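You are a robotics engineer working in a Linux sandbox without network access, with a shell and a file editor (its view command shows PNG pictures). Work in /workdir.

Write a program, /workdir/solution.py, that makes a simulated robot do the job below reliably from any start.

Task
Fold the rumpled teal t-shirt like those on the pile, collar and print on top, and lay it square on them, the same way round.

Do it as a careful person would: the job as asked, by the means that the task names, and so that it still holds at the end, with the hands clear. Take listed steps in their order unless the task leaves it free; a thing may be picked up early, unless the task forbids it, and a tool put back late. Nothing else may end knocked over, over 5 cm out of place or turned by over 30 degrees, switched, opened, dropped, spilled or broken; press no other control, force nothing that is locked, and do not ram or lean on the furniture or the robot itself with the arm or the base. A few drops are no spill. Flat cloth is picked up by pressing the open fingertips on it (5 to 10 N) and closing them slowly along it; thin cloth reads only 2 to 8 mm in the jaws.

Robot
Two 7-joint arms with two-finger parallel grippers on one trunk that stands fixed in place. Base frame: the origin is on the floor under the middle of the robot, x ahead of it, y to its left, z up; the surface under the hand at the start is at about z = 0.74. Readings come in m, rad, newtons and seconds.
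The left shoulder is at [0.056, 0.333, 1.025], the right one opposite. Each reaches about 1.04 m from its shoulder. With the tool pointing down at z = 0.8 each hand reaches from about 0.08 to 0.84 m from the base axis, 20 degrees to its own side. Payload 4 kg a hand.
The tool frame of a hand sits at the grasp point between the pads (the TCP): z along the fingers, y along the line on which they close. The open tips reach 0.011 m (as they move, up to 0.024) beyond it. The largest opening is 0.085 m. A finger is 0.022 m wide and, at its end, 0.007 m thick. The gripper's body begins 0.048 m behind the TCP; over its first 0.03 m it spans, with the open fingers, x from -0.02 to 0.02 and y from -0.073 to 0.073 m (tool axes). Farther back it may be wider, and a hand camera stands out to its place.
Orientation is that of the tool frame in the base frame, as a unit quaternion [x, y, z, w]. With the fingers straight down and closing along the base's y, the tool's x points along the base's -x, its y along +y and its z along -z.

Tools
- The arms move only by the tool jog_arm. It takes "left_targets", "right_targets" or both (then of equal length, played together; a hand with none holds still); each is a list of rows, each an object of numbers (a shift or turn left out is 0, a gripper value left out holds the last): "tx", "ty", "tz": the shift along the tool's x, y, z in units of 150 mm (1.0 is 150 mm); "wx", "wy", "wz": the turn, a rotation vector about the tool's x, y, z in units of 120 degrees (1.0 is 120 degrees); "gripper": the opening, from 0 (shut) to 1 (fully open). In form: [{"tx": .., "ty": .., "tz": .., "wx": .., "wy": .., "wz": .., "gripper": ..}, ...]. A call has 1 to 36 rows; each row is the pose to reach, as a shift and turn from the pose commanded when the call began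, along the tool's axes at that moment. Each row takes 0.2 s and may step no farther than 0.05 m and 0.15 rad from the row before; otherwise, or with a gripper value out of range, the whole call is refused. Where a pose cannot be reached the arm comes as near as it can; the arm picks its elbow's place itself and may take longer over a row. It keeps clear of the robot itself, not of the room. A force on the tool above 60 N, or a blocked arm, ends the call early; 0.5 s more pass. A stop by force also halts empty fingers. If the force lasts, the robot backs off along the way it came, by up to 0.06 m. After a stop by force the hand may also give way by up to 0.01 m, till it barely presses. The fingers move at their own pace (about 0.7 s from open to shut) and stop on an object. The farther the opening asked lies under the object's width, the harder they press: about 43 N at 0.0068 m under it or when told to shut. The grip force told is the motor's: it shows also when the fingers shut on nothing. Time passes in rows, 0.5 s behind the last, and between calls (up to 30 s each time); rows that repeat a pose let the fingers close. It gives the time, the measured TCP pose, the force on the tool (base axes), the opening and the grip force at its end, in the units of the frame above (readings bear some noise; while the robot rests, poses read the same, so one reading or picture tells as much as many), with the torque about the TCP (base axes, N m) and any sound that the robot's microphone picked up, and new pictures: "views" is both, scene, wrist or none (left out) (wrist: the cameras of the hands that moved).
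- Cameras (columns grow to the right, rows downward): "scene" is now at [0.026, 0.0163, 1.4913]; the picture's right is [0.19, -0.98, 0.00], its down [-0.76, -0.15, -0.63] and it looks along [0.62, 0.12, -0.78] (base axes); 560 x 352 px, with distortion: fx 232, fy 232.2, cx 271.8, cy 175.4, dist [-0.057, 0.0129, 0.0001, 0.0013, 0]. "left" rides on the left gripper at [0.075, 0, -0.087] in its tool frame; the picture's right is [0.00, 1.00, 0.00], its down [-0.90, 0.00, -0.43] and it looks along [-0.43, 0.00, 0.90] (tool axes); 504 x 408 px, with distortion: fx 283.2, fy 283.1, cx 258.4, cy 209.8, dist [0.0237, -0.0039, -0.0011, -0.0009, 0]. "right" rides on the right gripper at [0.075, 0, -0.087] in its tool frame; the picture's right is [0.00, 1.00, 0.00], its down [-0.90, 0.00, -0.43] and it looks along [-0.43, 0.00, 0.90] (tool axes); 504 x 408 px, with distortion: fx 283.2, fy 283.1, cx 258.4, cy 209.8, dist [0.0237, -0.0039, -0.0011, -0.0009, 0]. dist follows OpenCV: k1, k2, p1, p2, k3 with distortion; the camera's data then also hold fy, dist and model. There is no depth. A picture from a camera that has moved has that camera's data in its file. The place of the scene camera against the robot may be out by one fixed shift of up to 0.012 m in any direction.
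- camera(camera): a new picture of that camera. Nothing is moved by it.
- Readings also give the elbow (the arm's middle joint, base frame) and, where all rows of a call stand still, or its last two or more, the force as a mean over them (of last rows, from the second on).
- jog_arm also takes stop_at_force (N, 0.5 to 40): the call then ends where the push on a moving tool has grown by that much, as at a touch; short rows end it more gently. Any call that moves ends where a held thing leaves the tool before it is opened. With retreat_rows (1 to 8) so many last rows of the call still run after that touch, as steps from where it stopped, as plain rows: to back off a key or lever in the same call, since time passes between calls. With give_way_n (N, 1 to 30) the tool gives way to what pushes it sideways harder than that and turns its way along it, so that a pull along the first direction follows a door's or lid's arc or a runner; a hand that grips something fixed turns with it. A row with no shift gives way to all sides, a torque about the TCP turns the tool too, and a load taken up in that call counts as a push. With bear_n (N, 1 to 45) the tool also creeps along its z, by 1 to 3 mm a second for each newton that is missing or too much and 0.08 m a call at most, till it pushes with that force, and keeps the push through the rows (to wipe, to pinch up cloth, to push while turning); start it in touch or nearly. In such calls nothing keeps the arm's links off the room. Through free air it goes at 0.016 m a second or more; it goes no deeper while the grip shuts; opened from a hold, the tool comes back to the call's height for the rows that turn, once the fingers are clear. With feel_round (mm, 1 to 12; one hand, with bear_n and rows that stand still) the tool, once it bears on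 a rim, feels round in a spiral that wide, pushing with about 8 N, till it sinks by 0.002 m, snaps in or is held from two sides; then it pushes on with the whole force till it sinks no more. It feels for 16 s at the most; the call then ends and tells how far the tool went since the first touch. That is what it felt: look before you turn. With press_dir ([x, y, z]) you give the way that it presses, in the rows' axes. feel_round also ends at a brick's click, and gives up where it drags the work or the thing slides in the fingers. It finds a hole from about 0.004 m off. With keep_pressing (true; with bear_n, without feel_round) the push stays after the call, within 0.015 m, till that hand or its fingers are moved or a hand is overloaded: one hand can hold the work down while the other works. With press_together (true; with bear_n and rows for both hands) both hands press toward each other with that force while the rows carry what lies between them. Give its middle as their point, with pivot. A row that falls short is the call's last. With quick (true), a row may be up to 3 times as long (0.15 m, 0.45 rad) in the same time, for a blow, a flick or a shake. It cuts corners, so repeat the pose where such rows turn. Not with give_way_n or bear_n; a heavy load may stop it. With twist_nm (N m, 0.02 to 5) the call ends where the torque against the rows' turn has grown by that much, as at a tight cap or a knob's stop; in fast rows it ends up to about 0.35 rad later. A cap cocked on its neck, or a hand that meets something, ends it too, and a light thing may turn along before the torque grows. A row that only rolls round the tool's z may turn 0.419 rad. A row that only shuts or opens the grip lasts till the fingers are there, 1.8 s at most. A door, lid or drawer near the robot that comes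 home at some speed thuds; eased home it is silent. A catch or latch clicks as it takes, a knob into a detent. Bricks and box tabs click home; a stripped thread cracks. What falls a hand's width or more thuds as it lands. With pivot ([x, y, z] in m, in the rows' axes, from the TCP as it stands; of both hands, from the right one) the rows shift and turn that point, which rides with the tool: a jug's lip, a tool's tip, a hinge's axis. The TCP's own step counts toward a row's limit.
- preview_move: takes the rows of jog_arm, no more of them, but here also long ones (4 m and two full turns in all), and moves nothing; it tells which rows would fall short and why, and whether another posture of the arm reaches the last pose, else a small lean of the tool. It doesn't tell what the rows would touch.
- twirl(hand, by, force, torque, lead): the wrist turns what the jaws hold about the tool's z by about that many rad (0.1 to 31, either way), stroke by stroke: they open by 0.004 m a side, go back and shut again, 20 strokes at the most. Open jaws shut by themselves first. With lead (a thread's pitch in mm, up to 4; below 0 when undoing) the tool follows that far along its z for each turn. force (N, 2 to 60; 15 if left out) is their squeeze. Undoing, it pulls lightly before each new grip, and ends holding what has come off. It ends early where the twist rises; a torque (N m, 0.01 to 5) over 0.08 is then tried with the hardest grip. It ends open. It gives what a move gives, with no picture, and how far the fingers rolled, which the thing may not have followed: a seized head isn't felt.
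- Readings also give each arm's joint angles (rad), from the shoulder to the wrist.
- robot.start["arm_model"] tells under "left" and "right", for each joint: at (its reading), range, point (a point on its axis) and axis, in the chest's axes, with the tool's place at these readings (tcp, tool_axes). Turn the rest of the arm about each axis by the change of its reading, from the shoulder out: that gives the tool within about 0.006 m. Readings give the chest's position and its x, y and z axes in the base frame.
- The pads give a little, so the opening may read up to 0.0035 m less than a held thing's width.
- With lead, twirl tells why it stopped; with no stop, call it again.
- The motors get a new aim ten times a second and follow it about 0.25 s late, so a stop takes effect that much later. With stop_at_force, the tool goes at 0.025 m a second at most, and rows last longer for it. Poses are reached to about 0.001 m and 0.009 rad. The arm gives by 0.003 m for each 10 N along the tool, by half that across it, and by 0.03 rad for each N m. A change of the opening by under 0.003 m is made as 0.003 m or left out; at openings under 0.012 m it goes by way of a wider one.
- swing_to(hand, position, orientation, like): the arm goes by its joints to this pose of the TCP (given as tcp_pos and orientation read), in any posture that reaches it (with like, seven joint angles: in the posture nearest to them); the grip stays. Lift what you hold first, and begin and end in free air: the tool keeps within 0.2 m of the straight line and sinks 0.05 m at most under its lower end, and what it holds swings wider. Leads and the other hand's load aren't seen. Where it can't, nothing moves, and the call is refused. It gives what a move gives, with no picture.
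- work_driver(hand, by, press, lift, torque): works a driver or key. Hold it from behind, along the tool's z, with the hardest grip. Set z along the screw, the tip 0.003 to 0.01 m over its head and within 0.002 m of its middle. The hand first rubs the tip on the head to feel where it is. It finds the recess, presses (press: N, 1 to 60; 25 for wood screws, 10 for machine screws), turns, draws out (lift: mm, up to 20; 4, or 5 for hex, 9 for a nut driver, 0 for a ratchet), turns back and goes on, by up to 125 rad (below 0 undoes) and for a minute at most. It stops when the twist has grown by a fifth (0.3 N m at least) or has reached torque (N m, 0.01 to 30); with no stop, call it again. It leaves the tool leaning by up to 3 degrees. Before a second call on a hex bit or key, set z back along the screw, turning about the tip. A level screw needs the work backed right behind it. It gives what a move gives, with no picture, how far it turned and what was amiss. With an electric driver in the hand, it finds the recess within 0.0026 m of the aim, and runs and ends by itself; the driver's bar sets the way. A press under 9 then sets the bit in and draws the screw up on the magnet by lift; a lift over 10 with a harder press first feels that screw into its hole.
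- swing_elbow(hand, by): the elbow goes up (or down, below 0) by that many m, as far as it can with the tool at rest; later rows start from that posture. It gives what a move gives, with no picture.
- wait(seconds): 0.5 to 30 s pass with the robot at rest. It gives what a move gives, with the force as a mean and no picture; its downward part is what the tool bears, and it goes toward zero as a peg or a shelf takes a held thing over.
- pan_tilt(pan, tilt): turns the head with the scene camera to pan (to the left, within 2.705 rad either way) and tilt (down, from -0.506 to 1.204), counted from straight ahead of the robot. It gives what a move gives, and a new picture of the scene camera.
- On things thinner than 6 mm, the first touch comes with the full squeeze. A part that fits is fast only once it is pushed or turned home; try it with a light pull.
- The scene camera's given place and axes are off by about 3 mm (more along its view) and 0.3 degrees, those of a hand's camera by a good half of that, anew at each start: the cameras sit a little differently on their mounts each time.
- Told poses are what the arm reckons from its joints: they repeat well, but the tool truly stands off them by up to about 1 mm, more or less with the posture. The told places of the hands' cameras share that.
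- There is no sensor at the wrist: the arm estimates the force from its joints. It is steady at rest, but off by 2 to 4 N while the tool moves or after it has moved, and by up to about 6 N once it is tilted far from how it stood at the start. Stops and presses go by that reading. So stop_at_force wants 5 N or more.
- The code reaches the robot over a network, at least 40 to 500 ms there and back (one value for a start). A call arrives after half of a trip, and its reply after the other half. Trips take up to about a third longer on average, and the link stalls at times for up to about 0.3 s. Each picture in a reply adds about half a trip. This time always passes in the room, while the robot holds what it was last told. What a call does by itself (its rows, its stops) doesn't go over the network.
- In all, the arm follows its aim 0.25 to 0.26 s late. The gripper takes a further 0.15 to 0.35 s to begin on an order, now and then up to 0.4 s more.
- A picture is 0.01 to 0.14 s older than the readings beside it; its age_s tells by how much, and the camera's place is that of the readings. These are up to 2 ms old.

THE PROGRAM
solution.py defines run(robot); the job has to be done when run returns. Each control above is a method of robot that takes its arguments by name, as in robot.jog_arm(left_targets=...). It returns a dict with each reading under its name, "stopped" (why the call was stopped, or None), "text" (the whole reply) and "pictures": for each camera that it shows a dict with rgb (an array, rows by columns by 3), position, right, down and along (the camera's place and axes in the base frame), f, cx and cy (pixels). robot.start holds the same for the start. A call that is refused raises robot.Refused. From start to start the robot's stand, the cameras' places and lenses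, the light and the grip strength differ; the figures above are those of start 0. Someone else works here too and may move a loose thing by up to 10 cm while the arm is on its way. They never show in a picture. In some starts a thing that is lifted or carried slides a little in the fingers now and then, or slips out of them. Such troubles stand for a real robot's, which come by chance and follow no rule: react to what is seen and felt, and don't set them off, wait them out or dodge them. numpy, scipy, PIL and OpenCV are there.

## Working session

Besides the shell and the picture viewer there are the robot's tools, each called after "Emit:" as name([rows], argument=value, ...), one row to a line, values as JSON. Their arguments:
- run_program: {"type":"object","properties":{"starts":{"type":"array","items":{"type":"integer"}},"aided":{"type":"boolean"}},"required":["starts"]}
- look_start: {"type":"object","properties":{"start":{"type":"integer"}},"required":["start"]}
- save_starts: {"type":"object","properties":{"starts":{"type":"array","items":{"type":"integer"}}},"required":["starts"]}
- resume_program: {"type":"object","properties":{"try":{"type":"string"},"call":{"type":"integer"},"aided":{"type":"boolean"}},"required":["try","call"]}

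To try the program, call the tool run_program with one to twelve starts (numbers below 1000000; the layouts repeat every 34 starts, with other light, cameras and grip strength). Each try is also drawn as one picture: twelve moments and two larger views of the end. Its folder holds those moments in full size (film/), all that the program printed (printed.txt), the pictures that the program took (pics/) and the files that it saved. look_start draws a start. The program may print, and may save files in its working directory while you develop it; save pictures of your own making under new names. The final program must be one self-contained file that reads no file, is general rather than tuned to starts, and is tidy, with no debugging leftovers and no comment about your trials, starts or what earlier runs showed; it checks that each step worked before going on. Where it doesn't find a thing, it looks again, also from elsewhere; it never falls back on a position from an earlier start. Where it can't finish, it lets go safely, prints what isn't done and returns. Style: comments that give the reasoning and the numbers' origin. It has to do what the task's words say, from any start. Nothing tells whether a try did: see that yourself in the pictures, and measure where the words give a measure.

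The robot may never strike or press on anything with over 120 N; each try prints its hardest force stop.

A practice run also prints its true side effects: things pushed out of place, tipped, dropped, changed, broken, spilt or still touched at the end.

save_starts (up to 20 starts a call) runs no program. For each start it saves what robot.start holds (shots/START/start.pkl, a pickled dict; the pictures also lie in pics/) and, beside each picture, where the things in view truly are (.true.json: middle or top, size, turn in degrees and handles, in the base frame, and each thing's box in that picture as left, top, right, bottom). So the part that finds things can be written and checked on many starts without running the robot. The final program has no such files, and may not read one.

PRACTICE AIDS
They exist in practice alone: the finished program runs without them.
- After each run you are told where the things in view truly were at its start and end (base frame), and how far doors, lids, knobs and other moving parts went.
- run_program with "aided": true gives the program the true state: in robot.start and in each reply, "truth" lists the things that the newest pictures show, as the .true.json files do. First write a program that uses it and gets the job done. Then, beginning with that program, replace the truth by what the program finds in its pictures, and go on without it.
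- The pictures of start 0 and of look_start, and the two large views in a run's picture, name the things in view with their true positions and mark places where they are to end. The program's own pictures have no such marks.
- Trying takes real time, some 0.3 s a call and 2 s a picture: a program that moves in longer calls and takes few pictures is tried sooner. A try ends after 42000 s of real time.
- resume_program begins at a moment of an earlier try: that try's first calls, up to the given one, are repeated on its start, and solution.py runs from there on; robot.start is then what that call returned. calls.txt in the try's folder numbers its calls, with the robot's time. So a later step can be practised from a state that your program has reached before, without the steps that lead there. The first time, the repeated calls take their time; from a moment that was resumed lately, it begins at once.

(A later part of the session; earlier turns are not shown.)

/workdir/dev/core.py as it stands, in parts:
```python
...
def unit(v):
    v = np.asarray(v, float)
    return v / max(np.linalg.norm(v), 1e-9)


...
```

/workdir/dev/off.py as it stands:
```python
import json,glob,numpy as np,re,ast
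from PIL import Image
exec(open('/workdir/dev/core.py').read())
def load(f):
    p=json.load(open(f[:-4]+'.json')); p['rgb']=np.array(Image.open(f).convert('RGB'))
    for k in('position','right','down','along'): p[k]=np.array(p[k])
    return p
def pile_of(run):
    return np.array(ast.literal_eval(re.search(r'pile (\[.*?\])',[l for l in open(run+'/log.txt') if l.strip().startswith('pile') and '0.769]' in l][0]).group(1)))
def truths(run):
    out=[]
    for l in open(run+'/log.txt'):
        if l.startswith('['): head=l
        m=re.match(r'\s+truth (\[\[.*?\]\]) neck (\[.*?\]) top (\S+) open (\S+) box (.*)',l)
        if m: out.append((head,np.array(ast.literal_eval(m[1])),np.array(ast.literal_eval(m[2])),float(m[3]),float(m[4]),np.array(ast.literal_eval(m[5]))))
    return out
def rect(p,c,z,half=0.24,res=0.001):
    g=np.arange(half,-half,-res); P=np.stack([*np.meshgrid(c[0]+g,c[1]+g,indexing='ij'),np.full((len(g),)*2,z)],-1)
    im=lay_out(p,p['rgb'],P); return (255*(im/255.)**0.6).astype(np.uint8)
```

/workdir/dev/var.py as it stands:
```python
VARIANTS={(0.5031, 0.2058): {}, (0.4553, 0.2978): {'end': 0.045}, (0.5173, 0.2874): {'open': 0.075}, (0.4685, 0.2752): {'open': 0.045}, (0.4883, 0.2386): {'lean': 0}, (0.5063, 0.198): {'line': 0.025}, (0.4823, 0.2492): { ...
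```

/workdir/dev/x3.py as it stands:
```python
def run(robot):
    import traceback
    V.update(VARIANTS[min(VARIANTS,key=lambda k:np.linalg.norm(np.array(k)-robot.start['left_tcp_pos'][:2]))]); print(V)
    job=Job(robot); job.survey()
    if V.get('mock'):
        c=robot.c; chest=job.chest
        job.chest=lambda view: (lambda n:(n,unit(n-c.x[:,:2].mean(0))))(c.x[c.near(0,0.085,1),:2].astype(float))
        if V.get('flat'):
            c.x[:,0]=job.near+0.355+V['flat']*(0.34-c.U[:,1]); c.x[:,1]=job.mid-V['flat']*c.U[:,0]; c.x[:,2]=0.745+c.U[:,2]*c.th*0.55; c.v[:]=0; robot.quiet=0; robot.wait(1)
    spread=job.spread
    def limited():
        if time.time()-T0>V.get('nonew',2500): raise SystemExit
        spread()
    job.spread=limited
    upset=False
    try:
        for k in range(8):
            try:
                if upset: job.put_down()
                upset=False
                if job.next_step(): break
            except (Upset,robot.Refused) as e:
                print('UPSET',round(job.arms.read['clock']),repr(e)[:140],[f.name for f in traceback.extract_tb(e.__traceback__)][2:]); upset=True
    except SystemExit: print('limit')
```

```bash
cd /workdir/dev; cat > a1.py <<'EOF'
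from off import *
import sys
def tips(head): return [np.array(ast.literal_eval(x)) for x in re.findall(r'[LR](\[.*?\])',head)]
def marks(run):
    out={};n=0
    for l in open(run+'/log.txt'):
        if l.strip().startswith('truth'): n+=1
        if l.startswith('=='): out[l[3:].strip()]=n
    return out
if __name__=='__main__':
  for s in sys.argv[2].split(','):
    run=f'/workdir/runs/{sys.argv[1]}_start{s}'; T=truths(run); m=marks(run); print('start',s)
    if 'both' in m:
        for t in T[m['both']:m['both']+3]:
            L,R=tips(t[0]); print('   hem span',round(float(np.linalg.norm(L-R)),3),re.findall(r'F(\[.*?\])',t[0]),re.findall(r' o(\S+)',t[0]),'corner offs',[min(np.linalg.norm(c-p) for c in t[1][:2]).round(3).item() for p in(L,R)],'hem',np.linalg.norm(t[1][0]-t[1][1]).round(3),'neck z',t[2][2])
    if 'halved' in m:
        for t in T[m['halved']-5:m['halved']]:
            L,R=tips(t[0]); u=unit(L-R); d=lambda p:float(np.linalg.norm((p-R)-u*((p-R)@u)).round(3))
            print('   halve z',L[2],'span',round(float(np.linalg.norm(L-R)),3),re.findall(r'F(\[.*?\])',t[0]),'neck',d(t[2]),'hem',d(t[1][0]),d(t[1][1]),'top',t[3])
EOF
python a1.py 011 14,15,16,17,19,20,21,22,23,24,25 | cut -c1-170
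```

```text
start 14
   hem span 0.331 ['[0, -1, -1]', '[-2, -1, -2]'] ['3.5', '3.2'] corner offs [0.029, 0.015] hem 0.335 neck z 0.782
   hem span 0.413 ['[0, -3, 0]', '[-1, 2, -1]'] ['3.8', '3.2', 'n', 'n'] corner offs [0.028, 0.015] hem 0.416 neck z 0.801
   hem span 0.395 ['[1, 0, 0]', '[-1, 0, -1]'] ['3.8', '3.2'] corner offs [0.028, 0.017] hem 0.398 neck z 0.799
   halve z 0.746 span 0.409 ['[1, 0, 0]', '[0, 0, -1]'] neck 0.32 hem 0.21 0.232 top 0.781
   halve z 0.741 span 0.409 ['[1, 1, 8]', '[-1, 2, 10]'] neck 0.305 hem 0.21 0.215 top 0.784
   halve z 1.137 span 0.423 ['[1, -1, -1]', '[-4, 0, -1]'] neck 0.309 hem 0.362 0.3 top 1.151
   halve z 0.755 span 0.421 ['[0, 0, 0]', '[0, 1, 0]'] neck 0.307 hem 0.33 0.272 top 0.773
   halve z 1.035 span 0.839 ['[0, -1, -1]', '[-1, 0, 0]'] neck 0.306 hem 0.297 0.456 top 0.773
start 15
   hem span 0.324 ['[1, 0, -2]', '[2, 0, 0]'] ['3.2', '3.6'] corner offs [0.015, 0.017] hem 0.331 neck z 0.775
   hem span 0.468 ['[0, -4, -2]', '[0, 4, 0]'] ['3.2', '2.9', 'n', 'n'] corner offs [0.019, 0.017] hem 0.458 neck z 0.798
   hem span 0.449 ['[-2, -2, -3]', '[2, 1, 0]'] ['3.2', '2.9'] corner offs [0.019, 0.017] hem 0.439 neck z 0.796
   halve z 0.746 span 0.379 ['[1, -1, 0]', '[0, 0, 2]'] neck 0.344 hem 0.332 0.323 top 0.775
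   halve z 0.742 span 0.378 ['[1, -1, 8]', '[0, -1, 8]'] neck 0.329 hem 0.317 0.309 top 0.774
   halve z 1.131 span 0.389 ['[1, 0, -1]', '[1, -1, -1]'] neck 0.336 hem 0.323 0.303 top 1.15
   halve z 0.753 span 0.389 ['[2, 1, 0]', '[-2, 0, 2]'] neck 0.333 hem 0.274 0.238 top 0.774
   halve z 1.035 span 0.839 ['[1, -1, 0]', '[0, 0, 1]'] neck 0.297 hem 0.319 0.405 top 0.774
start 16
   hem span 0.322 ['[0, 1, -3]', '[0, -1, 2]'] ['3.2', '2.9'] corner offs [0.019, 0.016] hem 0.32 neck z 0.8
   hem span 0.39 ['[0, 0, -1]', '[1, 2, 4]'] ['3.2', '2.9', 'n', 'n'] corner offs [0.018, 0.015] hem 0.38 neck z 0.81
   hem span 0.371 ['[0, 2, 0]', '[-1, 0, 4]'] ['3.2', '2.9'] corner offs [0.019, 0.015] hem 0.365 neck z 0.806
start 17
   hem span 0.327 ['[-2, 2, -1]', '[-2, 2, -1]'] ['5.5', '3.5'] corner offs [0.029, 0.001] hem 0.328 neck z 0.823
   hem span 0.419 ['[-2, -1, -2]', '[-2, 6, 0]'] ['5.5', '3.5', 'n', 'n'] corner offs [0.029, 0.001] hem 0.42 neck z 0.844
   hem span 0.401 ['[-2, 1, -2]', '[-2, 3, -1]'] ['5.5', '3.5'] corner offs [0.03, 0.001] hem 0.402 neck z 0.84
start 19
   hem span 0.329 ['[-2, 1, -4]', '[-2, 1, -3]'] ['3.5', '2.4'] corner offs [0.027, 0.025] hem 0.319 neck z 0.772
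   hem span 0.452 ['[0, -3, -3]', '[-1, 3, -2]'] ['3.5', '2.4', 'n', 'n'] corner offs [0.028, 0.03] hem 0.44 neck z 0.791
   hem span 0.433 ['[-1, -3, -3]', '[-2, 2, -2]'] ['3.5', '2.4'] corner offs [0.027, 0.03] hem 0.419 neck z 0.79
   halve z 0.747 span 0.43 ['[-2, 0, -2]', '[0, 2, -1]'] neck 0.324 hem 0.218 0.282 top 0.781
   halve z 0.742 span 0.429 ['[0, -1, 10]', '[0, 0, 8]'] neck 0.312 hem 0.211 0.267 top 0.787
   halve z 1.134 span 0.44 ['[-2, -1, -1]', '[-2, 1, -2]'] neck 0.316 hem 0.342 0.31 top 1.148
   halve z 0.753 span 0.438 ['[-1, 0, 0]', '[0, 2, 0]'] neck 0.316 hem 0.331 0.304 top 0.769
   halve z 1.036 span 0.839 ['[0, 0, 1]', '[1, 1, 0]'] neck 0.316 hem 0.295 0.475 top 0.766
start 20
   hem span 0.329 ['[1, -2, -2]', '[-1, -1, 0]'] ['3.6', '3.9'] corner offs [0.025, 0.004] hem 0.334 neck z 0.777
   hem span 0.443 ['[1, -5, 0]', '[-1, 3, 0]'] ['3.6', '3.9', 'n', 'n'] corner offs [0.024, 0.004] hem 0.447 neck z 0.797
   hem span 0.427 ['[0, -3, 0]', '[0, 1, 0]'] ['3.6', '3.9'] corner offs [0.025, 0.004] hem 0.43 neck z 0.796
   halve z 0.747 span 0.412 ['[0, 0, 0]', '[0, 0, 0]'] neck 0.33 hem 0.253 0.284 top 0.772
   halve z 0.741 span 0.411 ['[0, -1, 8]', '[-1, 1, 7]'] neck 0.319 hem 0.241 0.281 top 0.771
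   halve z 1.134 span 0.427 ['[0, 0, -1]', '[1, 0, 0]'] neck 0.327 hem 0.332 0.308 top 1.152
   halve z 0.756 span 0.427 ['[2, -1, 1]', '[0, 1, 0]'] neck 0.33 hem 0.313 0.281 top 0.774
   halve z 1.036 span 0.843 ['[1, 0, -2]', '[-1, 0, -1]'] neck 0.332 hem 0.289 0.486 top 0.772
start 21
   hem span 0.329 ['[1, -2, 0]', '[1, -1, -2]'] ['4.8', '3.6'] corner offs [0.01, 0.015] hem 0.333 neck z 0.795
   hem span 0.429 ['[0, -5, 1]', '[0, 3, -1]'] ['3.6', '3.6', 'n', 'n'] corner offs [0.01, 0.015] hem 0.432 neck z 0.811
   hem span 0.412 ['[0, -5, -1]', '[1, 1, -1]'] ['3.6', '3.6'] corner offs [0.009, 0.015] hem 0.414 neck z 0.808
   halve z 0.746 span 0.411 ['[0, 0, 2]', '[-1, -1, -2]'] neck 0.317 hem 0.257 0.24 top 0.786
   halve z 0.741 span 0.41 ['[1, 0, 8]', '[0, 0, 9]'] neck 0.302 hem 0.252 0.225 top 0.79
   halve z 1.138 span 0.425 ['[2, -1, -1]', '[-1, -3, -3]'] neck 0.3 hem 0.299 0.334 top 1.152
   halve z 0.757 span 0.421 ['[0, 1, -1]', '[0, 0, -2]'] neck 0.297 hem 0.288 0.324 top 0.772
   halve z 1.037 span 0.84 ['[0, 0, 1]', '[-2, 0, 0]'] neck 0.324 hem 0.308 0.448 top 0.768
start 22
   hem span 0.326 ['[0, -1, -1]', '[2, 0, -1]'] ['3.2', '2.3'] corner offs [0.023, 0.016] hem 0.332 neck z 0.785
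   hem span 0.431 ['[0, -4, 1]', '[-1, 3, -1]'] ['3.6', '2.3', 'n', 'n'] corner offs [0.022, 0.016] hem 0.435 neck z 0.806
   hem span 0.413 ['[2, -2, 0]', '[0, 2, -2]'] ['3.6', '2.3'] corner offs [0.023, 0.015] hem 0.418 neck z 0.802
   halve z 0.747 span 0.36 ['[1, 0, 0]', '[1, 0, -1]'] neck 0.278 hem 0.225 0.237 top 0.775
   halve z 0.741 span 0.357 ['[0, 1, 7]', '[0, 1, 7]'] neck 0.267 hem 0.208 0.222 top 0.776
   halve z 1.135 span 0.373 ['[1, 1, -1]', '[0, 1, -1]'] neck 0.317 hem 0.321 0.299 top 1.152
   halve z 0.755 span 0.371 ['[-1, 1, -1]', '[1, 0, 0]'] neck 0.308 hem 0.2 0.245 top 0.781
   halve z 1.036 span 0.839 ['[0, 1, -1]', '[2, 0, -1]'] neck 0.318 hem 0.295 0.394 top 0.78
start 23
   hem span 0.328 ['[-1, 0, 0]', '[1, 3, -2]'] ['2.8', '3.6'] corner offs [0.015, 0.072] hem 0.333 neck z 0.846
   hem span 0.434 ['[-1, -4, 0]', '[2, 7, -2]'] ['2.8', '4.0', 'n', 'n'] corner offs [0.016, 0.067] hem 0.427 neck z 0.863
   hem span 0.417 ['[-1, -1, 0]', '[2, 4, -1]'] ['2.8', '3.6'] corner offs [0.015, 0.068] hem 0.421 neck z 0.862
start 24
   hem span 0.328 ['[1, -2, -1]', '[-2, -3, 0]'] ['3.5', '3.2'] corner offs [0.026, 0.015] hem 0.335 neck z 0.796
   hem span 0.434 ['[0, -6, -1]', '[0, 2, -1]'] ['4.0', '3.5', 'n', 'n'] corner offs [0.027, 0.016] hem 0.44 neck z 0.809
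   hem span 0.414 ['[2, -3, -1]', '[0, 0, 0]'] ['4.0', '3.2'] corner offs [0.026, 0.016] hem 0.421 neck z 0.807
   halve z 0.746 span 0.388 ['[1, 0, -1]', '[-2, 1, -1]'] neck 0.317 hem 0.196 0.224 top 0.778
   halve z 0.742 span 0.387 ['[0, 0, 9]', '[-1, -1, 7]'] neck 0.302 hem 0.186 0.209 top 0.779
   halve z 1.132 span 0.4 ['[2, -1, -1]', '[-1, 0, 1]'] neck 0.316 hem 0.334 0.3 top 1.146
   halve z 0.754 span 0.4 ['[1, 0, 0]', '[-2, 0, 1]'] neck 0.316 hem 0.307 0.267 top 0.768
   halve z 1.036 span 0.837 ['[1, 0, -1]', '[-1, 0, 2]'] neck 0.306 hem 0.303 0.433 top 0.767
start 25
   hem span 0.328 ['[-2, -1, -2]', '[1, -1, -4]'] ['4.2', '2.7'] corner offs [0.015, 0.013] hem 0.333 neck z 0.775
   hem span 0.43 ['[-1, -3, -3]', '[-1, 3, -4]'] ['4.2', '2.7', 'n', 'n'] corner offs [0.015, 0.013] hem 0.434 neck z 0.792
   hem span 0.409 ['[-1, -1, -2]', '[2, 1, -2]'] ['4.2', '2.7'] corner offs [0.015, 0.012] hem 0.413 neck z 0.786
   halve z 0.746 span 0.408 ['[0, 0, 1]', '[-1, 0, 1]'] neck 0.323 hem 0.305 0.301 top 0.768
   halve z 0.742 span 0.406 ['[-1, -1, 8]', '[-4, 1, 9]'] neck 0.309 hem 0.303 0.297 top 0.77
   halve z 1.135 span 0.417 ['[2, 0, -2]', '[0, -1, -3]'] neck 0.316 hem 0.347 0.312 top 1.151
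   halve z 0.756 span 0.421 ['[1, 0, 1]', '[0, 0, 1]'] neck 0.316 hem 0.323 0.251 top 0.771
   halve z 1.036 span 0.841 ['[1, -1, -1]', '[0, 1, -1]'] neck 0.309 hem 0.303 0.446 top 0.769
```

```bash
cd /workdir/dev; python - <<'EOF'
from a1 import *
for s in range(14,26):
    run=f'/workdir/runs/011_start{s}'; T=truths(run); m=marks(run); out=[]
    t=T[m['chest']-1]; o=re.findall(r' o(\S+)',t[0]); L,R=tips(t[0]); up=0 if L[2]<R[2] else 1
    out.append(f"chest-neck {np.linalg.norm((L,R)[up]-t[2]):.3f}")
    for t in T[m['hem']-1:m.get('both',len(T))]:
        P=tips(t[0]); p=P[1-up]
        if p[2]>1.15: 
            x=f"| {np.sort(np.linalg.norm(t[1][:2]-p,axis=1)).round(2).tolist()} span {np.linalg.norm(P[0]-P[1]):.2f} o{re.findall(r' o([0-9.]+)',t[0])[1-up]}"
            if 'stopped' in t[0]: out.append(x)
    print(s,*out)
EOF
python - <<'EOF'
from PIL import Image,ImageDraw
import glob
items=[]
for s in (14,18,19,20,23,21):
    f=sorted(glob.glob(f'/workdir/runs/011_start{s}/n*.png')); items+=[(s,a) for a in f[6:9]]
ims=[]
for s,f in items:
    i=Image.open(f).convert('RGB').crop((0,40,500,370)).resize((333,220)); ImageDraw.Draw(i).text((3,3),f'start {s} {f.split("/")[-1]}',fill=(255,0,0)); ims.append(i)
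w,h=ims[0].size; cols=6; S=Image.new('RGB',(w*cols,h*-(-len(ims)//cols)))
for k,i in enumerate(ims): S.paste(i,(w*(k%cols),h*(k//cols)))
S.save('/workdir/dev/t.png')
EOF
```

```text
14 chest-neck 0.019 | [0.12, 0.26] span 0.53 o4.5 | [0.03, 0.42] span 0.60 o3.8
15 chest-neck 0.024 | [0.02, 0.44] span 0.60 o4.4
16 chest-neck 0.022 | [0.02, 0.39] span 0.53 o3.2
17 chest-neck 0.032 | [0.03, 0.37] span 0.55 o5.5
18 chest-neck 0.019 | [0.08, 0.29] span 0.50 o6.3 | [0.02, 0.36] span 0.60 o4.0
19 chest-neck 0.021 | [0.08, 0.25] span 0.52 o7.3 | [0.03, 0.44] span 0.60 o3.5
20 chest-neck 0.027 | [0.05, 0.29] span 0.52 o4.7 | [0.02, 0.43] span 0.57 o3.6
21 chest-neck 0.015 | [0.01, 0.44] span 0.57 o3.6
22 chest-neck 0.021 | [0.02, 0.4] span 0.53 o3.6
23 chest-neck 0.024 | [0.02, 0.15] span 0.52 o6.8 | [0.07, 0.44] span 0.52 o3.6
24 chest-neck 0.022 | [0.03, 0.43] span 0.54 o4.0
25 chest-neck 0.020 | [0.02, 0.42] span 0.56 o4.6
```

View /workdir/dev/t.png

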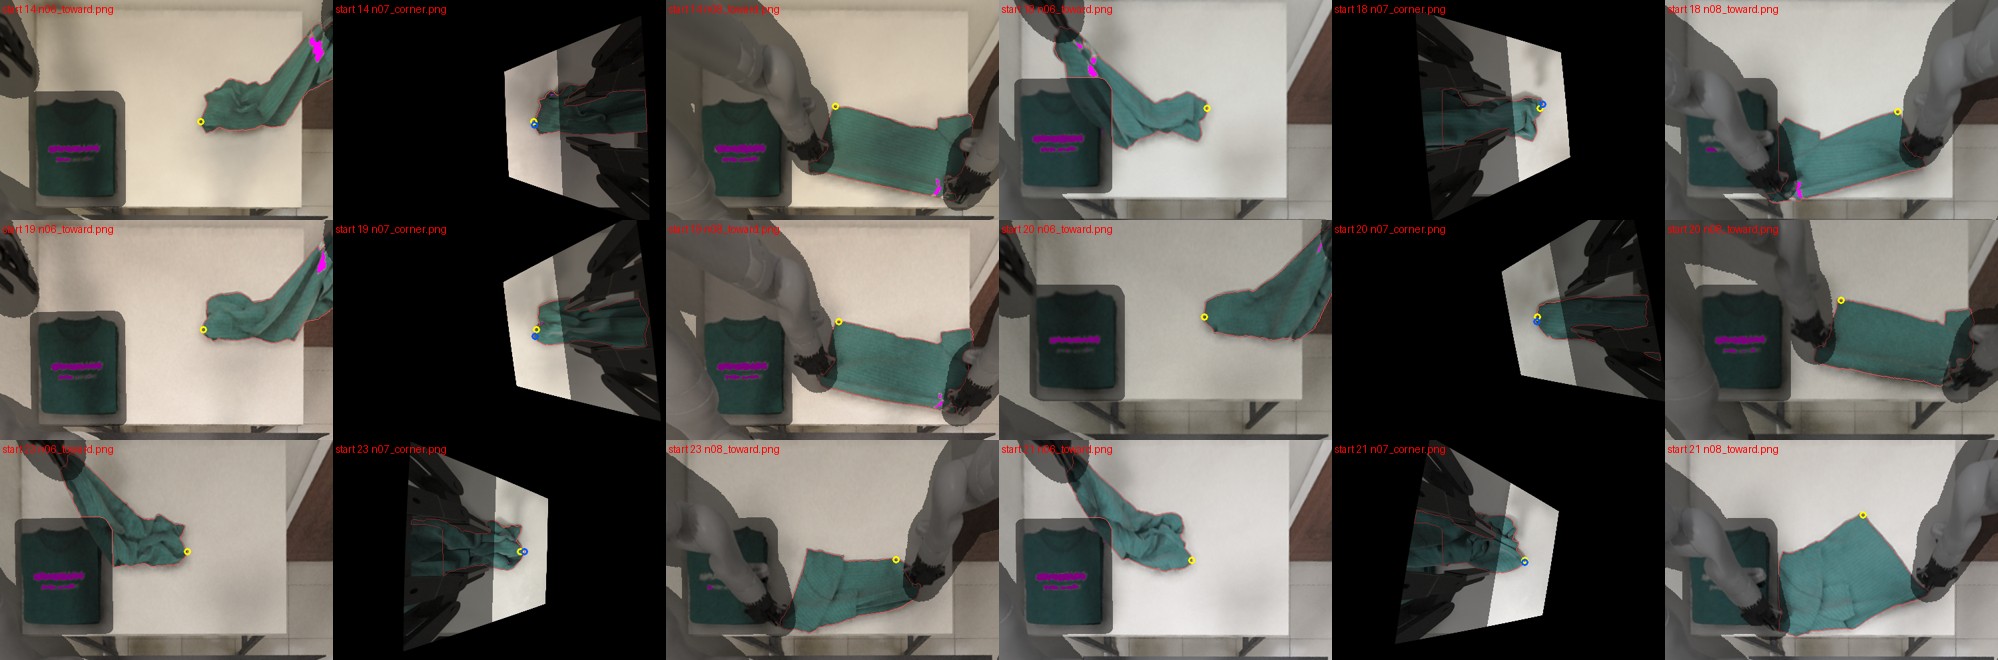

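```bash
cd /workdir; ls; ls dev; wc -l dev/core.py dev/work.py dev/dbg.py dev/var.py dev/x3.py; ls runs | tail -15
```

```text
dev
pics
runs
shots
solution.py
start0
a1.py
cal.py
cam.py
cloth.py
core.py
dbg.py
e1.py
e2.py
e3.py
elb.py
heaps.pkl
j.py
j2.py
j3.py
jit.py
kin.py
lib0.py
m0.png
m1.png
m2.png
mkheap.py
mkvar.py
mock.py
ms.py
off.py
offc.py
old
p1.py
p2.py
p3.py
p4.py
p5.py
p6.py
prof.py
run.py
sh.py
t.png
t1.png
v1.py
v2.py
v3.py
var.py
work.py
x1.py
x2.py
x3.py
  424 dev/core.py
  432 dev/work.py
   39 dev/dbg.py
    1 dev/var.py
   24 dev/x3.py
  920 total
010_start2
010_start3
010_start4
011_start14
011_start15
011_start16
011_start17
011_start18
011_start19
011_start20
011_start21
011_start22
011_start23
011_start24
011_start25
```

```bash
cd /workdir/dev; cat core.py
```

```text
import math

import cv2
import numpy as np
from scipy import ndimage, stats
from scipy.spatial.transform import Rotation

HANDS = ("left", "right")
SIDE = {"left": 1, "right": -1}
OTHER = {"left": "right", "right": "left"}
SHOULDER = {h: np.array([0.056, 0.333 * SIDE[h], 1.025]) for h in HANDS}
UPPER_ARM, FOREARM, HAND = 0.421, 0.314, 0.3095   # between the joints of the arm model
SHUT_TIP = 0.0247                                 # shut fingertips beyond the TCP
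FULL_OPEN = 0.085
PINCH_OPEN = 0.045


class Upset(Exception):
    """A step did not go as planned; the work is taken up again from a new look."""


class Missed(Upset):
    """A pinch came to nothing, with no harm done: it can be tried again."""


def unit(v):
    v = np.asarray(v, float)
    return v / max(np.linalg.norm(v), 1e-9)


def heading(v):
    return math.atan2(v[1], v[0])


def along(angle):
    return np.array([math.cos(angle), math.sin(angle)])


def wrap(angle, period=2 * math.pi):
    return (angle + period / 2) % period - period / 2


def turn(rotvec):
    return Rotation.from_rotvec(rotvec).as_matrix()


# ---------------------------------------------------------------- moving

def tip_length(opening):
    """How far the tips stand beyond the TCP: they swing on links 0.057 m long."""
    return 0.011 + 0.0571 * (math.sqrt(1 - ((opening / 2 - 0.0051) / 0.0571) ** 2) - 0.7556)


def comfortable(arm, fingers, radial):
    """Whether an arm from shoulder to wrist, elbow up, is short of its stretch, its fold and its
    wrist's stop (which lies at 2.04 rad)."""
    span = np.linalg.norm(arm)
    if not 0.28 < span < 0.71:
        return False
    dip = math.acos((span ** 2 + FOREARM ** 2 - UPPER_ARM ** 2) / (2 * span * FOREARM))
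    rise = math.atan2(arm[2], arm[:2] @ radial) - dip
    return np.append(radial * math.cos(rise), math.sin(rise)) @ fingers > math.cos(1.85)


def tool_pose(hand, spot):
    """The TCP pose for a spot: (fingertips x, y, z, heading of the hand camera, opening,
    lean toward x, lean toward y). The hand leans further where the arm needs it."""
    tips, length = spot[:3], tip_length(spot[4])
    axes = turn([spot[6], -spot[5], 0]) @ turn([0, 0, spot[3]]) @ np.diag([1., -1., -1.])
    out = tips - SHOULDER[hand]
    radial = unit(out[:2])
    hinge = np.array([radial[1], -radial[0], 0])
    most = math.atan2(out[:2] @ radial, -out[2]) - math.atan2(axes[:2, 2] @ radial, -axes[2, 2])
    if np.linalg.norm(out - axes[:, 2] * (HAND + length)) <= 0.28:
        most = -0.6

    def fits(angle):
        fingers = turn(hinge * angle) @ axes[:, 2]
        return comfortable(out - fingers * (HAND + length), fingers, radial)

    if not fits(0):
        low, high = 0., most
        for angle in np.linspace(0, most, 16)[1:]:
            if fits(angle):
                high = angle
                break
            low = angle
        for _ in range(5):
            middle = (low + high) / 2
            low, high = (low, middle) if fits(middle) else (middle, high)
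        axes = turn(hinge * high) @ axes
    return tips - axes[:, 2] * length, axes


def spot_to_see(hand, point, height, yaw, grip, lean=(0, 0)):
    """The spot, so high above a point, from which the hand's camera shows the point well clear of
    the fingers: 0.17 rad inward of the tool's axis, where the fingers begin at 0.54 rad."""
    spot = to(point[:2], point[2] + height, yaw, grip, lean)
    for _ in range(8):
        tcp, axes = tool_pose(hand, spot)
        camera, ray = tcp + axes @ [0.075, 0, -0.087], axes @ [-math.sin(0.17), 0, math.cos(0.17)]
        spot[:2] += 0.4 * (point - camera - ray * (point[2] - camera[2]) / min(ray[2], -0.5))[:2]
    return spot


def to(xy=None, z=None, yaw=None, grip=None, lean=None):
    """A waypoint; what is left out stays as it was."""
    xy = (None, None) if xy is None else xy
    lean = (None, None) if lean is None else lean
    return np.array([xy[0], xy[1], z, yaw, grip, lean[0], lean[1]], float)


class Arms:
    """Turns waypoints of the fingertips into the rows of jog_arm."""

    def __init__(self, robot):
        self.robot = robot
        self.read, self.pictures = dict(robot.start), {}
        self.aim = {h: self.measured(h) for h in HANDS}
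        self.spot = {}

    def measured(self, hand):
        return (np.array(self.read[hand + "_tcp_pos"], float),
                Rotation.from_quat(self.read[hand + "_orientation"]).as_matrix())

    def tips(self, hand):
        tcp, axes = self.measured(hand)
        return tcp + axes[:, 2] * tip_length(self.opening(hand))

    def opening(self, hand):
        return min(FULL_OPEN, max(0., self.read[hand + "_opening"]))

    def spot_now(self, hand):
        axes = self.measured(hand)[1]
        lean = unit(axes[:2, 2]) * math.acos(np.clip(-axes[2, 2], -1, 1))
        yaw = heading(turn([lean[1], -lean[0], 0]).T @ axes[:, 0])
        return np.array([*self.tips(hand), yaw, self.opening(hand) * (self.spot[hand][4] > 0.001), *lean])

    def twisted(self, hand):
        """Whether the upper arm or the forearm has rolled far from the posture of swing()."""
        joints = self.read[hand + "_joint angles"]
        return max(abs(joints[2]), abs(joints[4])) > 1

    def take(self, reply):
        self.read.update(reply)
        self.pictures.update(reply.get("pictures") or {})
        trace(self, reply)
        return reply

    def swing(self, hand, spot):
        """Go by the joints into the elbow-up posture whose wrist has room to roll both ways."""
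        tcp, axes = tool_pose(hand, spot)
        self.take(self.robot.swing_to(hand=hand, position=tcp.tolist(),
                                      orientation=Rotation.from_matrix(axes).as_quat().tolist(),
                                      like=[0, 0.3, 0, 1.6, 0, 1.25, 0]))
        self.aim[hand], self.spot[hand] = (tcp, axes), spot

    def route(self, ways, pace):
        """The spots of the rows, for hands that pass their waypoints together."""
        rows, here = [], {h: self.spot[h] for h in ways}
        for leg in zip(*ways.values()):
            goal = {h: np.where(np.isnan(w), here[h], w) for h, w in zip(ways, leg)}
            far = max(max(np.linalg.norm((goal[h] - here[h])[:3]), 0.4 * np.abs(goal[h] - here[h])[3:].max())
                      for h in ways)
            shares = np.linspace(0, 1, 2 + int(far / 0.02))
            spots = lambda share: {h: here[h] + (goal[h] - here[h]) * share for h in ways}
            poses = [{h: tool_pose(h, s) for h, s in spots(share).items()} for share in shares]
            cost = np.cumsum([0] + [max(max(gap(a[h], b[h], pace) for h in ways), 1e-6)
                                    for a, b in zip(poses, poses[1:])])
            count = math.ceil(cost[-1])
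            rows += [spots(np.interp(cost[-1] * k / count, cost, shares)) for k in range(1, count + 1)]
            here = goal
        return rows

    def move(self, ways, pace=0.046, views=None, **how):
        """Play waypoints, {hand: [to(...), ...]}. Returns the last reply."""
        rows, last = [], dict(self.aim)
        for spots in self.route(ways, pace):
            poses = {h: tool_pose(h, s) for h, s in spots.items()}
            parts = math.ceil(max(gap(last[h], poses[h], 0.049, 0.148) for h in ways) + 1e-9)
            rows += [{h: (blend(last[h], poses[h], k / parts), spots[h]) for h in ways}
                     for k in range(1, parts + 1)]
            last = poses
        return self.play(rows, views, **how)

    def squeeze(self, hands):
        """Press with 8 N, within what picks up cloth, and shut the fingers by 0.005 m a row meanwhile.
        The hands sway by a millimetre, as a row that only shuts would halt between the steps."""
        steps = round(max(self.spot[h][4] for h in hands) / V.get("step", 0.0055))
        rows = []
        for k, share in enumerate([1, 1, *np.linspace(1, 0, steps + 1), 0]):
            spots = {h: self.spot[h] * [1, 1, 1, 1, share, 1, 1] for h in hands}
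            for spot in spots.values():
                spot[:2] += along(spot[3]) * 0.001 * (k % 2)
            rows.append({h: (tool_pose(h, s), s) for h, s in spots.items()})
        return self.play(rows, "both", bear_n=V.get("bear", 8))

    def play(self, rows, views, **how):
        ways = rows[0]
        for first in range(0, len(rows), 36):
            part = rows[first:first + 36]
            call = {h + "_targets": [as_row(self.aim[h], row[h][0], row[h][1][4]) for row in part] for h in ways}
            if views and first + 36 >= len(rows):
                call["views"] = views
            reply = self.take(self.robot.jog_arm(**call, **how))
            short = [h for h in ways if gap(part[-1][h][0], self.measured(h), 0.02, 0.15) > 1]
            for h in ways:
                self.aim[h], self.spot[h] = part[-1][h][0], part[-1][h][1].copy()
                if reply["stopped"] or "bear_n" in how or short:
                    self.aim[h] = self.measured(h)
                    self.spot[h][:3] = self.tips(h)
            if "stop_at_force" in how and "as much as" in (reply["stopped"] or ""):
                break
            if reply["stopped"] or (short and "bear_n" not in how):
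                for h in ways:
                    self.spot[h] = self.spot_now(h)
                raise Upset(reply["stopped"] or f"the {short[0]} arm fell short")
        return reply


def gap(a, b, step, angle=0.138):
    """How many rows lie between two poses."""
    return max(np.linalg.norm(b[0] - a[0]) / step, Rotation.from_matrix(a[1].T @ b[1]).magnitude() / angle)


def blend(a, b, share):
    return a[0] + (b[0] - a[0]) * share, a[1] @ turn(Rotation.from_matrix(a[1].T @ b[1]).as_rotvec() * share)


def as_row(origin, pose, opening):
    shift = origin[1].T @ (pose[0] - origin[0]) / 0.15
    twist = Rotation.from_matrix(origin[1].T @ pose[1]).as_rotvec() / math.radians(120)
    values = [*shift, *twist, np.clip(opening / FULL_OPEN, 0, 1)]
    return dict(zip(("tx", "ty", "tz", "wx", "wy", "wz", "gripper"), map(float, values)))


# ---------------------------------------------------------------- seeing

CELL = 0.0025                                     # of the plan view; a scene pixel covers about 0.003 m
PLAN = np.stack(np.meshgrid(np.arange(0.05, 1.15, CELL), np.arange(-0.6, 0.85, CELL), indexing="ij"), -1)


def pixels(picture, points):
    """Where points of the base frame fall in a picture; far outside if out of its view."""
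    ray = (points - np.asarray(picture["position"])) @ np.array(
        [picture["right"], picture["down"], picture["along"]]).T
    depth = np.maximum(ray[..., 2], 1e-3)
    x, y = ray[..., 0] / depth, ray[..., 1] / depth
    k1, k2, p1, p2, k3 = picture["dist"]
    r2 = np.minimum(x * x + y * y, 3)
    radial = 1 + r2 * (k1 + r2 * (k2 + r2 * k3))
    u = picture["f"] * (x * radial + 2 * p1 * x * y + p2 * (r2 + 2 * x * x)) + picture["cx"]
    v = picture["fy"] * (y * radial + p1 * (r2 + 2 * y * y) + 2 * p2 * x * y) + picture["cy"]
    return np.clip(np.stack([u, v], -1), -3000, 3000).astype(np.float32)


def disc(radius):
    return cv2.getStructuringElement(cv2.MORPH_ELLIPSE, (2 * round(radius) + 1,) * 2)


def morph(mask, kind, metres):
    return cv2.morphologyEx(mask.astype(np.uint8), kind, disc(metres / CELL)) > 0


def teal_pixels(rgb):
    """Against the pale table and walls the cloth has about half as much red as green, and under
    0.6 of their brightness; shadows and the black fingers keep the table's hue."""
    rgb = cv2.GaussianBlur(rgb.astype(np.float32), (0, 0), 0.7)
    bright = rgb.sum(2)
    rgb = rgb / np.median(rgb[bright > 0.7 * np.percentile(bright, 97)], 0)
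    soft = cv2.GaussianBlur(rgb, (0, 0), 1.0)
    core = soft[..., 0] + 0.015 < 0.4 * (soft[..., 1] + soft[..., 2])
    core = cv2.morphologyEx(core.astype(np.uint8), cv2.MORPH_OPEN, disc(1))
    return (cv2.dilate(core, disc(2)) > 0) & (rgb[..., 0] < 0.52)


def level(z):
    return np.dstack([PLAN, np.full(PLAN.shape[:2], z)])


def lay_out(picture, image, points):
    """What an image of a picture's size shows at a grid of points."""
    return cv2.remap(image.astype(np.float32), pixels(picture, points), None, cv2.INTER_LINEAR)


class View:
    """Pictures laid out on a grid of points: cloth, print and what can be seen. Each picture comes
    with a mask of the pixels to leave out, and each point is taken from the nearest camera."""

    def __init__(self, points, *shots):
        self.shots, self.points = shots, points
        teal, nearest = None, np.full(points.shape[:2], np.inf)
        for picture, hidden in shots:
            shown = lay_out(picture, teal_pixels(picture["rgb"]), points) > 0.5
            distance = np.linalg.norm(points - picture["position"], axis=-1)
            better = (lay_out(picture, ~hidden, points) > 0.5) & (distance < nearest)
            nearest[better] = distance[better]
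            teal = shown if teal is None else np.where(better, shown, teal)
        self.seen = np.isfinite(nearest)
        # The print's strokes are under 0.015 m wide, so closing the cloth over them finds them.
        self.cloth = ndimage.binary_fill_holes(morph(teal, cv2.MORPH_CLOSE, 0.0075))
        self.print = morph(self.cloth, cv2.MORPH_ERODE, 0.005) & ~teal & self.seen


class Box:
    """A rectangle on the table: its middle, the way its length runs, its length and its width."""

    def __init__(self, middle, angle, length=0., width=0.):
        self.middle, self.angle, self.length, self.width = np.array(middle), angle, length, width
        self.axes = np.array([along(angle), along(angle + math.pi / 2)])

    def point(self, lengthwise, leftward):
        return self.middle + np.array([lengthwise, leftward]) @ self.axes

    def local(self, points):
        return (points - self.middle) @ self.axes.T

    def corners(self):
        return np.array([self.point(a * self.length / 2, b * self.width / 2)
                         for a, b in ((1, 1), (1, -1), (-1, -1), (-1, 1))])

    def mask(self, margin=0.):
        return (np.abs(self.local(PLAN)) < np.array([self.length, self.width]) / 2 + margin).all(-1)


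def box_round(mask, angle):
    """The tightest rectangle round a mask whose length runs about along the angle."""
    points = PLAN[mask].astype(np.float32)
    box = Box((0, 0), angle + wrap(math.radians(cv2.minAreaRect(points)[2]) - angle, math.pi / 2))
    low, high = box.local(points).min(0), box.local(points).max(0)
    return Box(box.point(*(low + high) / 2), box.angle, *(high - low + CELL / 2))


def largest(mask):
    labels, count = ndimage.label(mask)
    if not count:
        return mask
    return labels == 1 + np.argmax(np.bincount(labels.ravel())[1:])


def area(mask):
    return mask.sum() * CELL ** 2


def within(point, radius):
    return np.linalg.norm(PLAN - point, axis=-1) < radius


def solid_points(mask):
    points = PLAN[morph(mask, cv2.MORPH_OPEN, CELL)]
    if len(points) < 20:
        raise Missed("there is no cloth where a corner should be")
    return points


def tip_of(mask, direction):
    """The outermost point of a mask along a direction, and the way its corner points."""
    points = solid_points(mask)
    reach = points @ unit(direction)
    outer = points[reach > reach.max() - 0.004]
    tip = outer[np.argmin(np.linalg.norm(outer - outer.mean(0), axis=1))]
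    return tip, unit(tip - points[np.linalg.norm(points - tip, axis=1) < 0.05].mean(0))


def farthest(mask, middle):
    """The point of a mask that is farthest from a middle, and the way to it."""
    points = solid_points(mask)
    tip = points[np.argmax(np.linalg.norm(points - middle, axis=1))]
    return tip, unit(tip - middle)


def print_middle(view, mask):
    """The middle of the lettering, or None where there is none."""
    marks = view.print & mask
    marks &= largest(morph(marks, cv2.MORPH_DILATE, 0.025))
    return PLAN[marks].mean(0) if area(marks) > 0.0001 else None


def reach_of(mask, frame, stations, side):
    """How far a mask reaches to the left (1) or right (-1) of a frame at stations along it."""
    local = frame.local(PLAN[mask])
    return np.array([(side * local[np.abs(local[:, 0] - s) < 0.004, 1]).max(initial=0) for s in stations])


def edge_of(mask, frame, first, last, side):
    """The straight line through that stretch of the outline, as its distance from the frame's
    middle and its heading, and how far the outline commonly strays from it."""
    stations = np.linspace(first, last, 21)
    reach = reach_of(mask, frame, stations, side)
    slope, offset = stats.theilslopes(reach, stations, method="joint")[:2]
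    stray = np.percentile(np.abs(reach - offset - slope * stations), 80)
    return offset, frame.angle + side * math.atan(slope), stray


def table_edge(view, picture, start, axis, sign, stretch):
    """The first long straight step in brightness met on the way out from a point on the table."""
    grey = np.log(5 + lay_out(picture, picture["rgb"].mean(2), view.points))
    step = np.abs(np.roll(grey, 2, axis) - np.roll(grey, -2, axis))
    bare = morph(view.seen & ~morph(view.cloth, cv2.MORPH_DILATE, 0.01), cv2.MORPH_ERODE, 0.01)
    bare &= np.abs(PLAN[..., 1 - axis] - start[1 - axis]) < stretch
    profile = np.ma.median(np.ma.array(step, mask=~bare), axis=1 - axis).filled(0) * (bare.sum(1 - axis) > 30)
    places = PLAN[:, 0, 0] if axis == 0 else PLAN[0, :, 1]
    profile[(places - start[axis]) * sign < 0.1] = 0
    # The floor is a third darker than the table or more; shadows make steps of a few per cent.
    steps = np.flatnonzero(profile > 0.15)
    if not len(steps):
        raise Upset("the table's edge is not to be seen")
    first = steps[0] if sign > 0 else steps[-1]
    return places[np.argmax(profile * (np.abs(places - places[first]) < 0.015))]


def height_of(first, second, points, lowest):
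    """The height of a patterned level surface over the points: that at which two pictures, taken
    from different places, show the same there."""
    def likeness(z):
        grid = np.dstack([points[None], np.full((1, len(points)), z)])
        a, b = (lay_out(p, cv2.GaussianBlur(p["rgb"][..., 0], (0, 0), 1.5), grid)[0] for p in (first, second))
        return np.corrcoef(a, b)[0, 1]

    heights = lowest + np.arange(0, 0.15, 0.002)
    scores = np.nan_to_num([likeness(z) for z in heights])
    if scores.max() < 0.7:
        raise Upset("the print on the pile is not to be seen")
    return heights[np.argmax(scores)]
```

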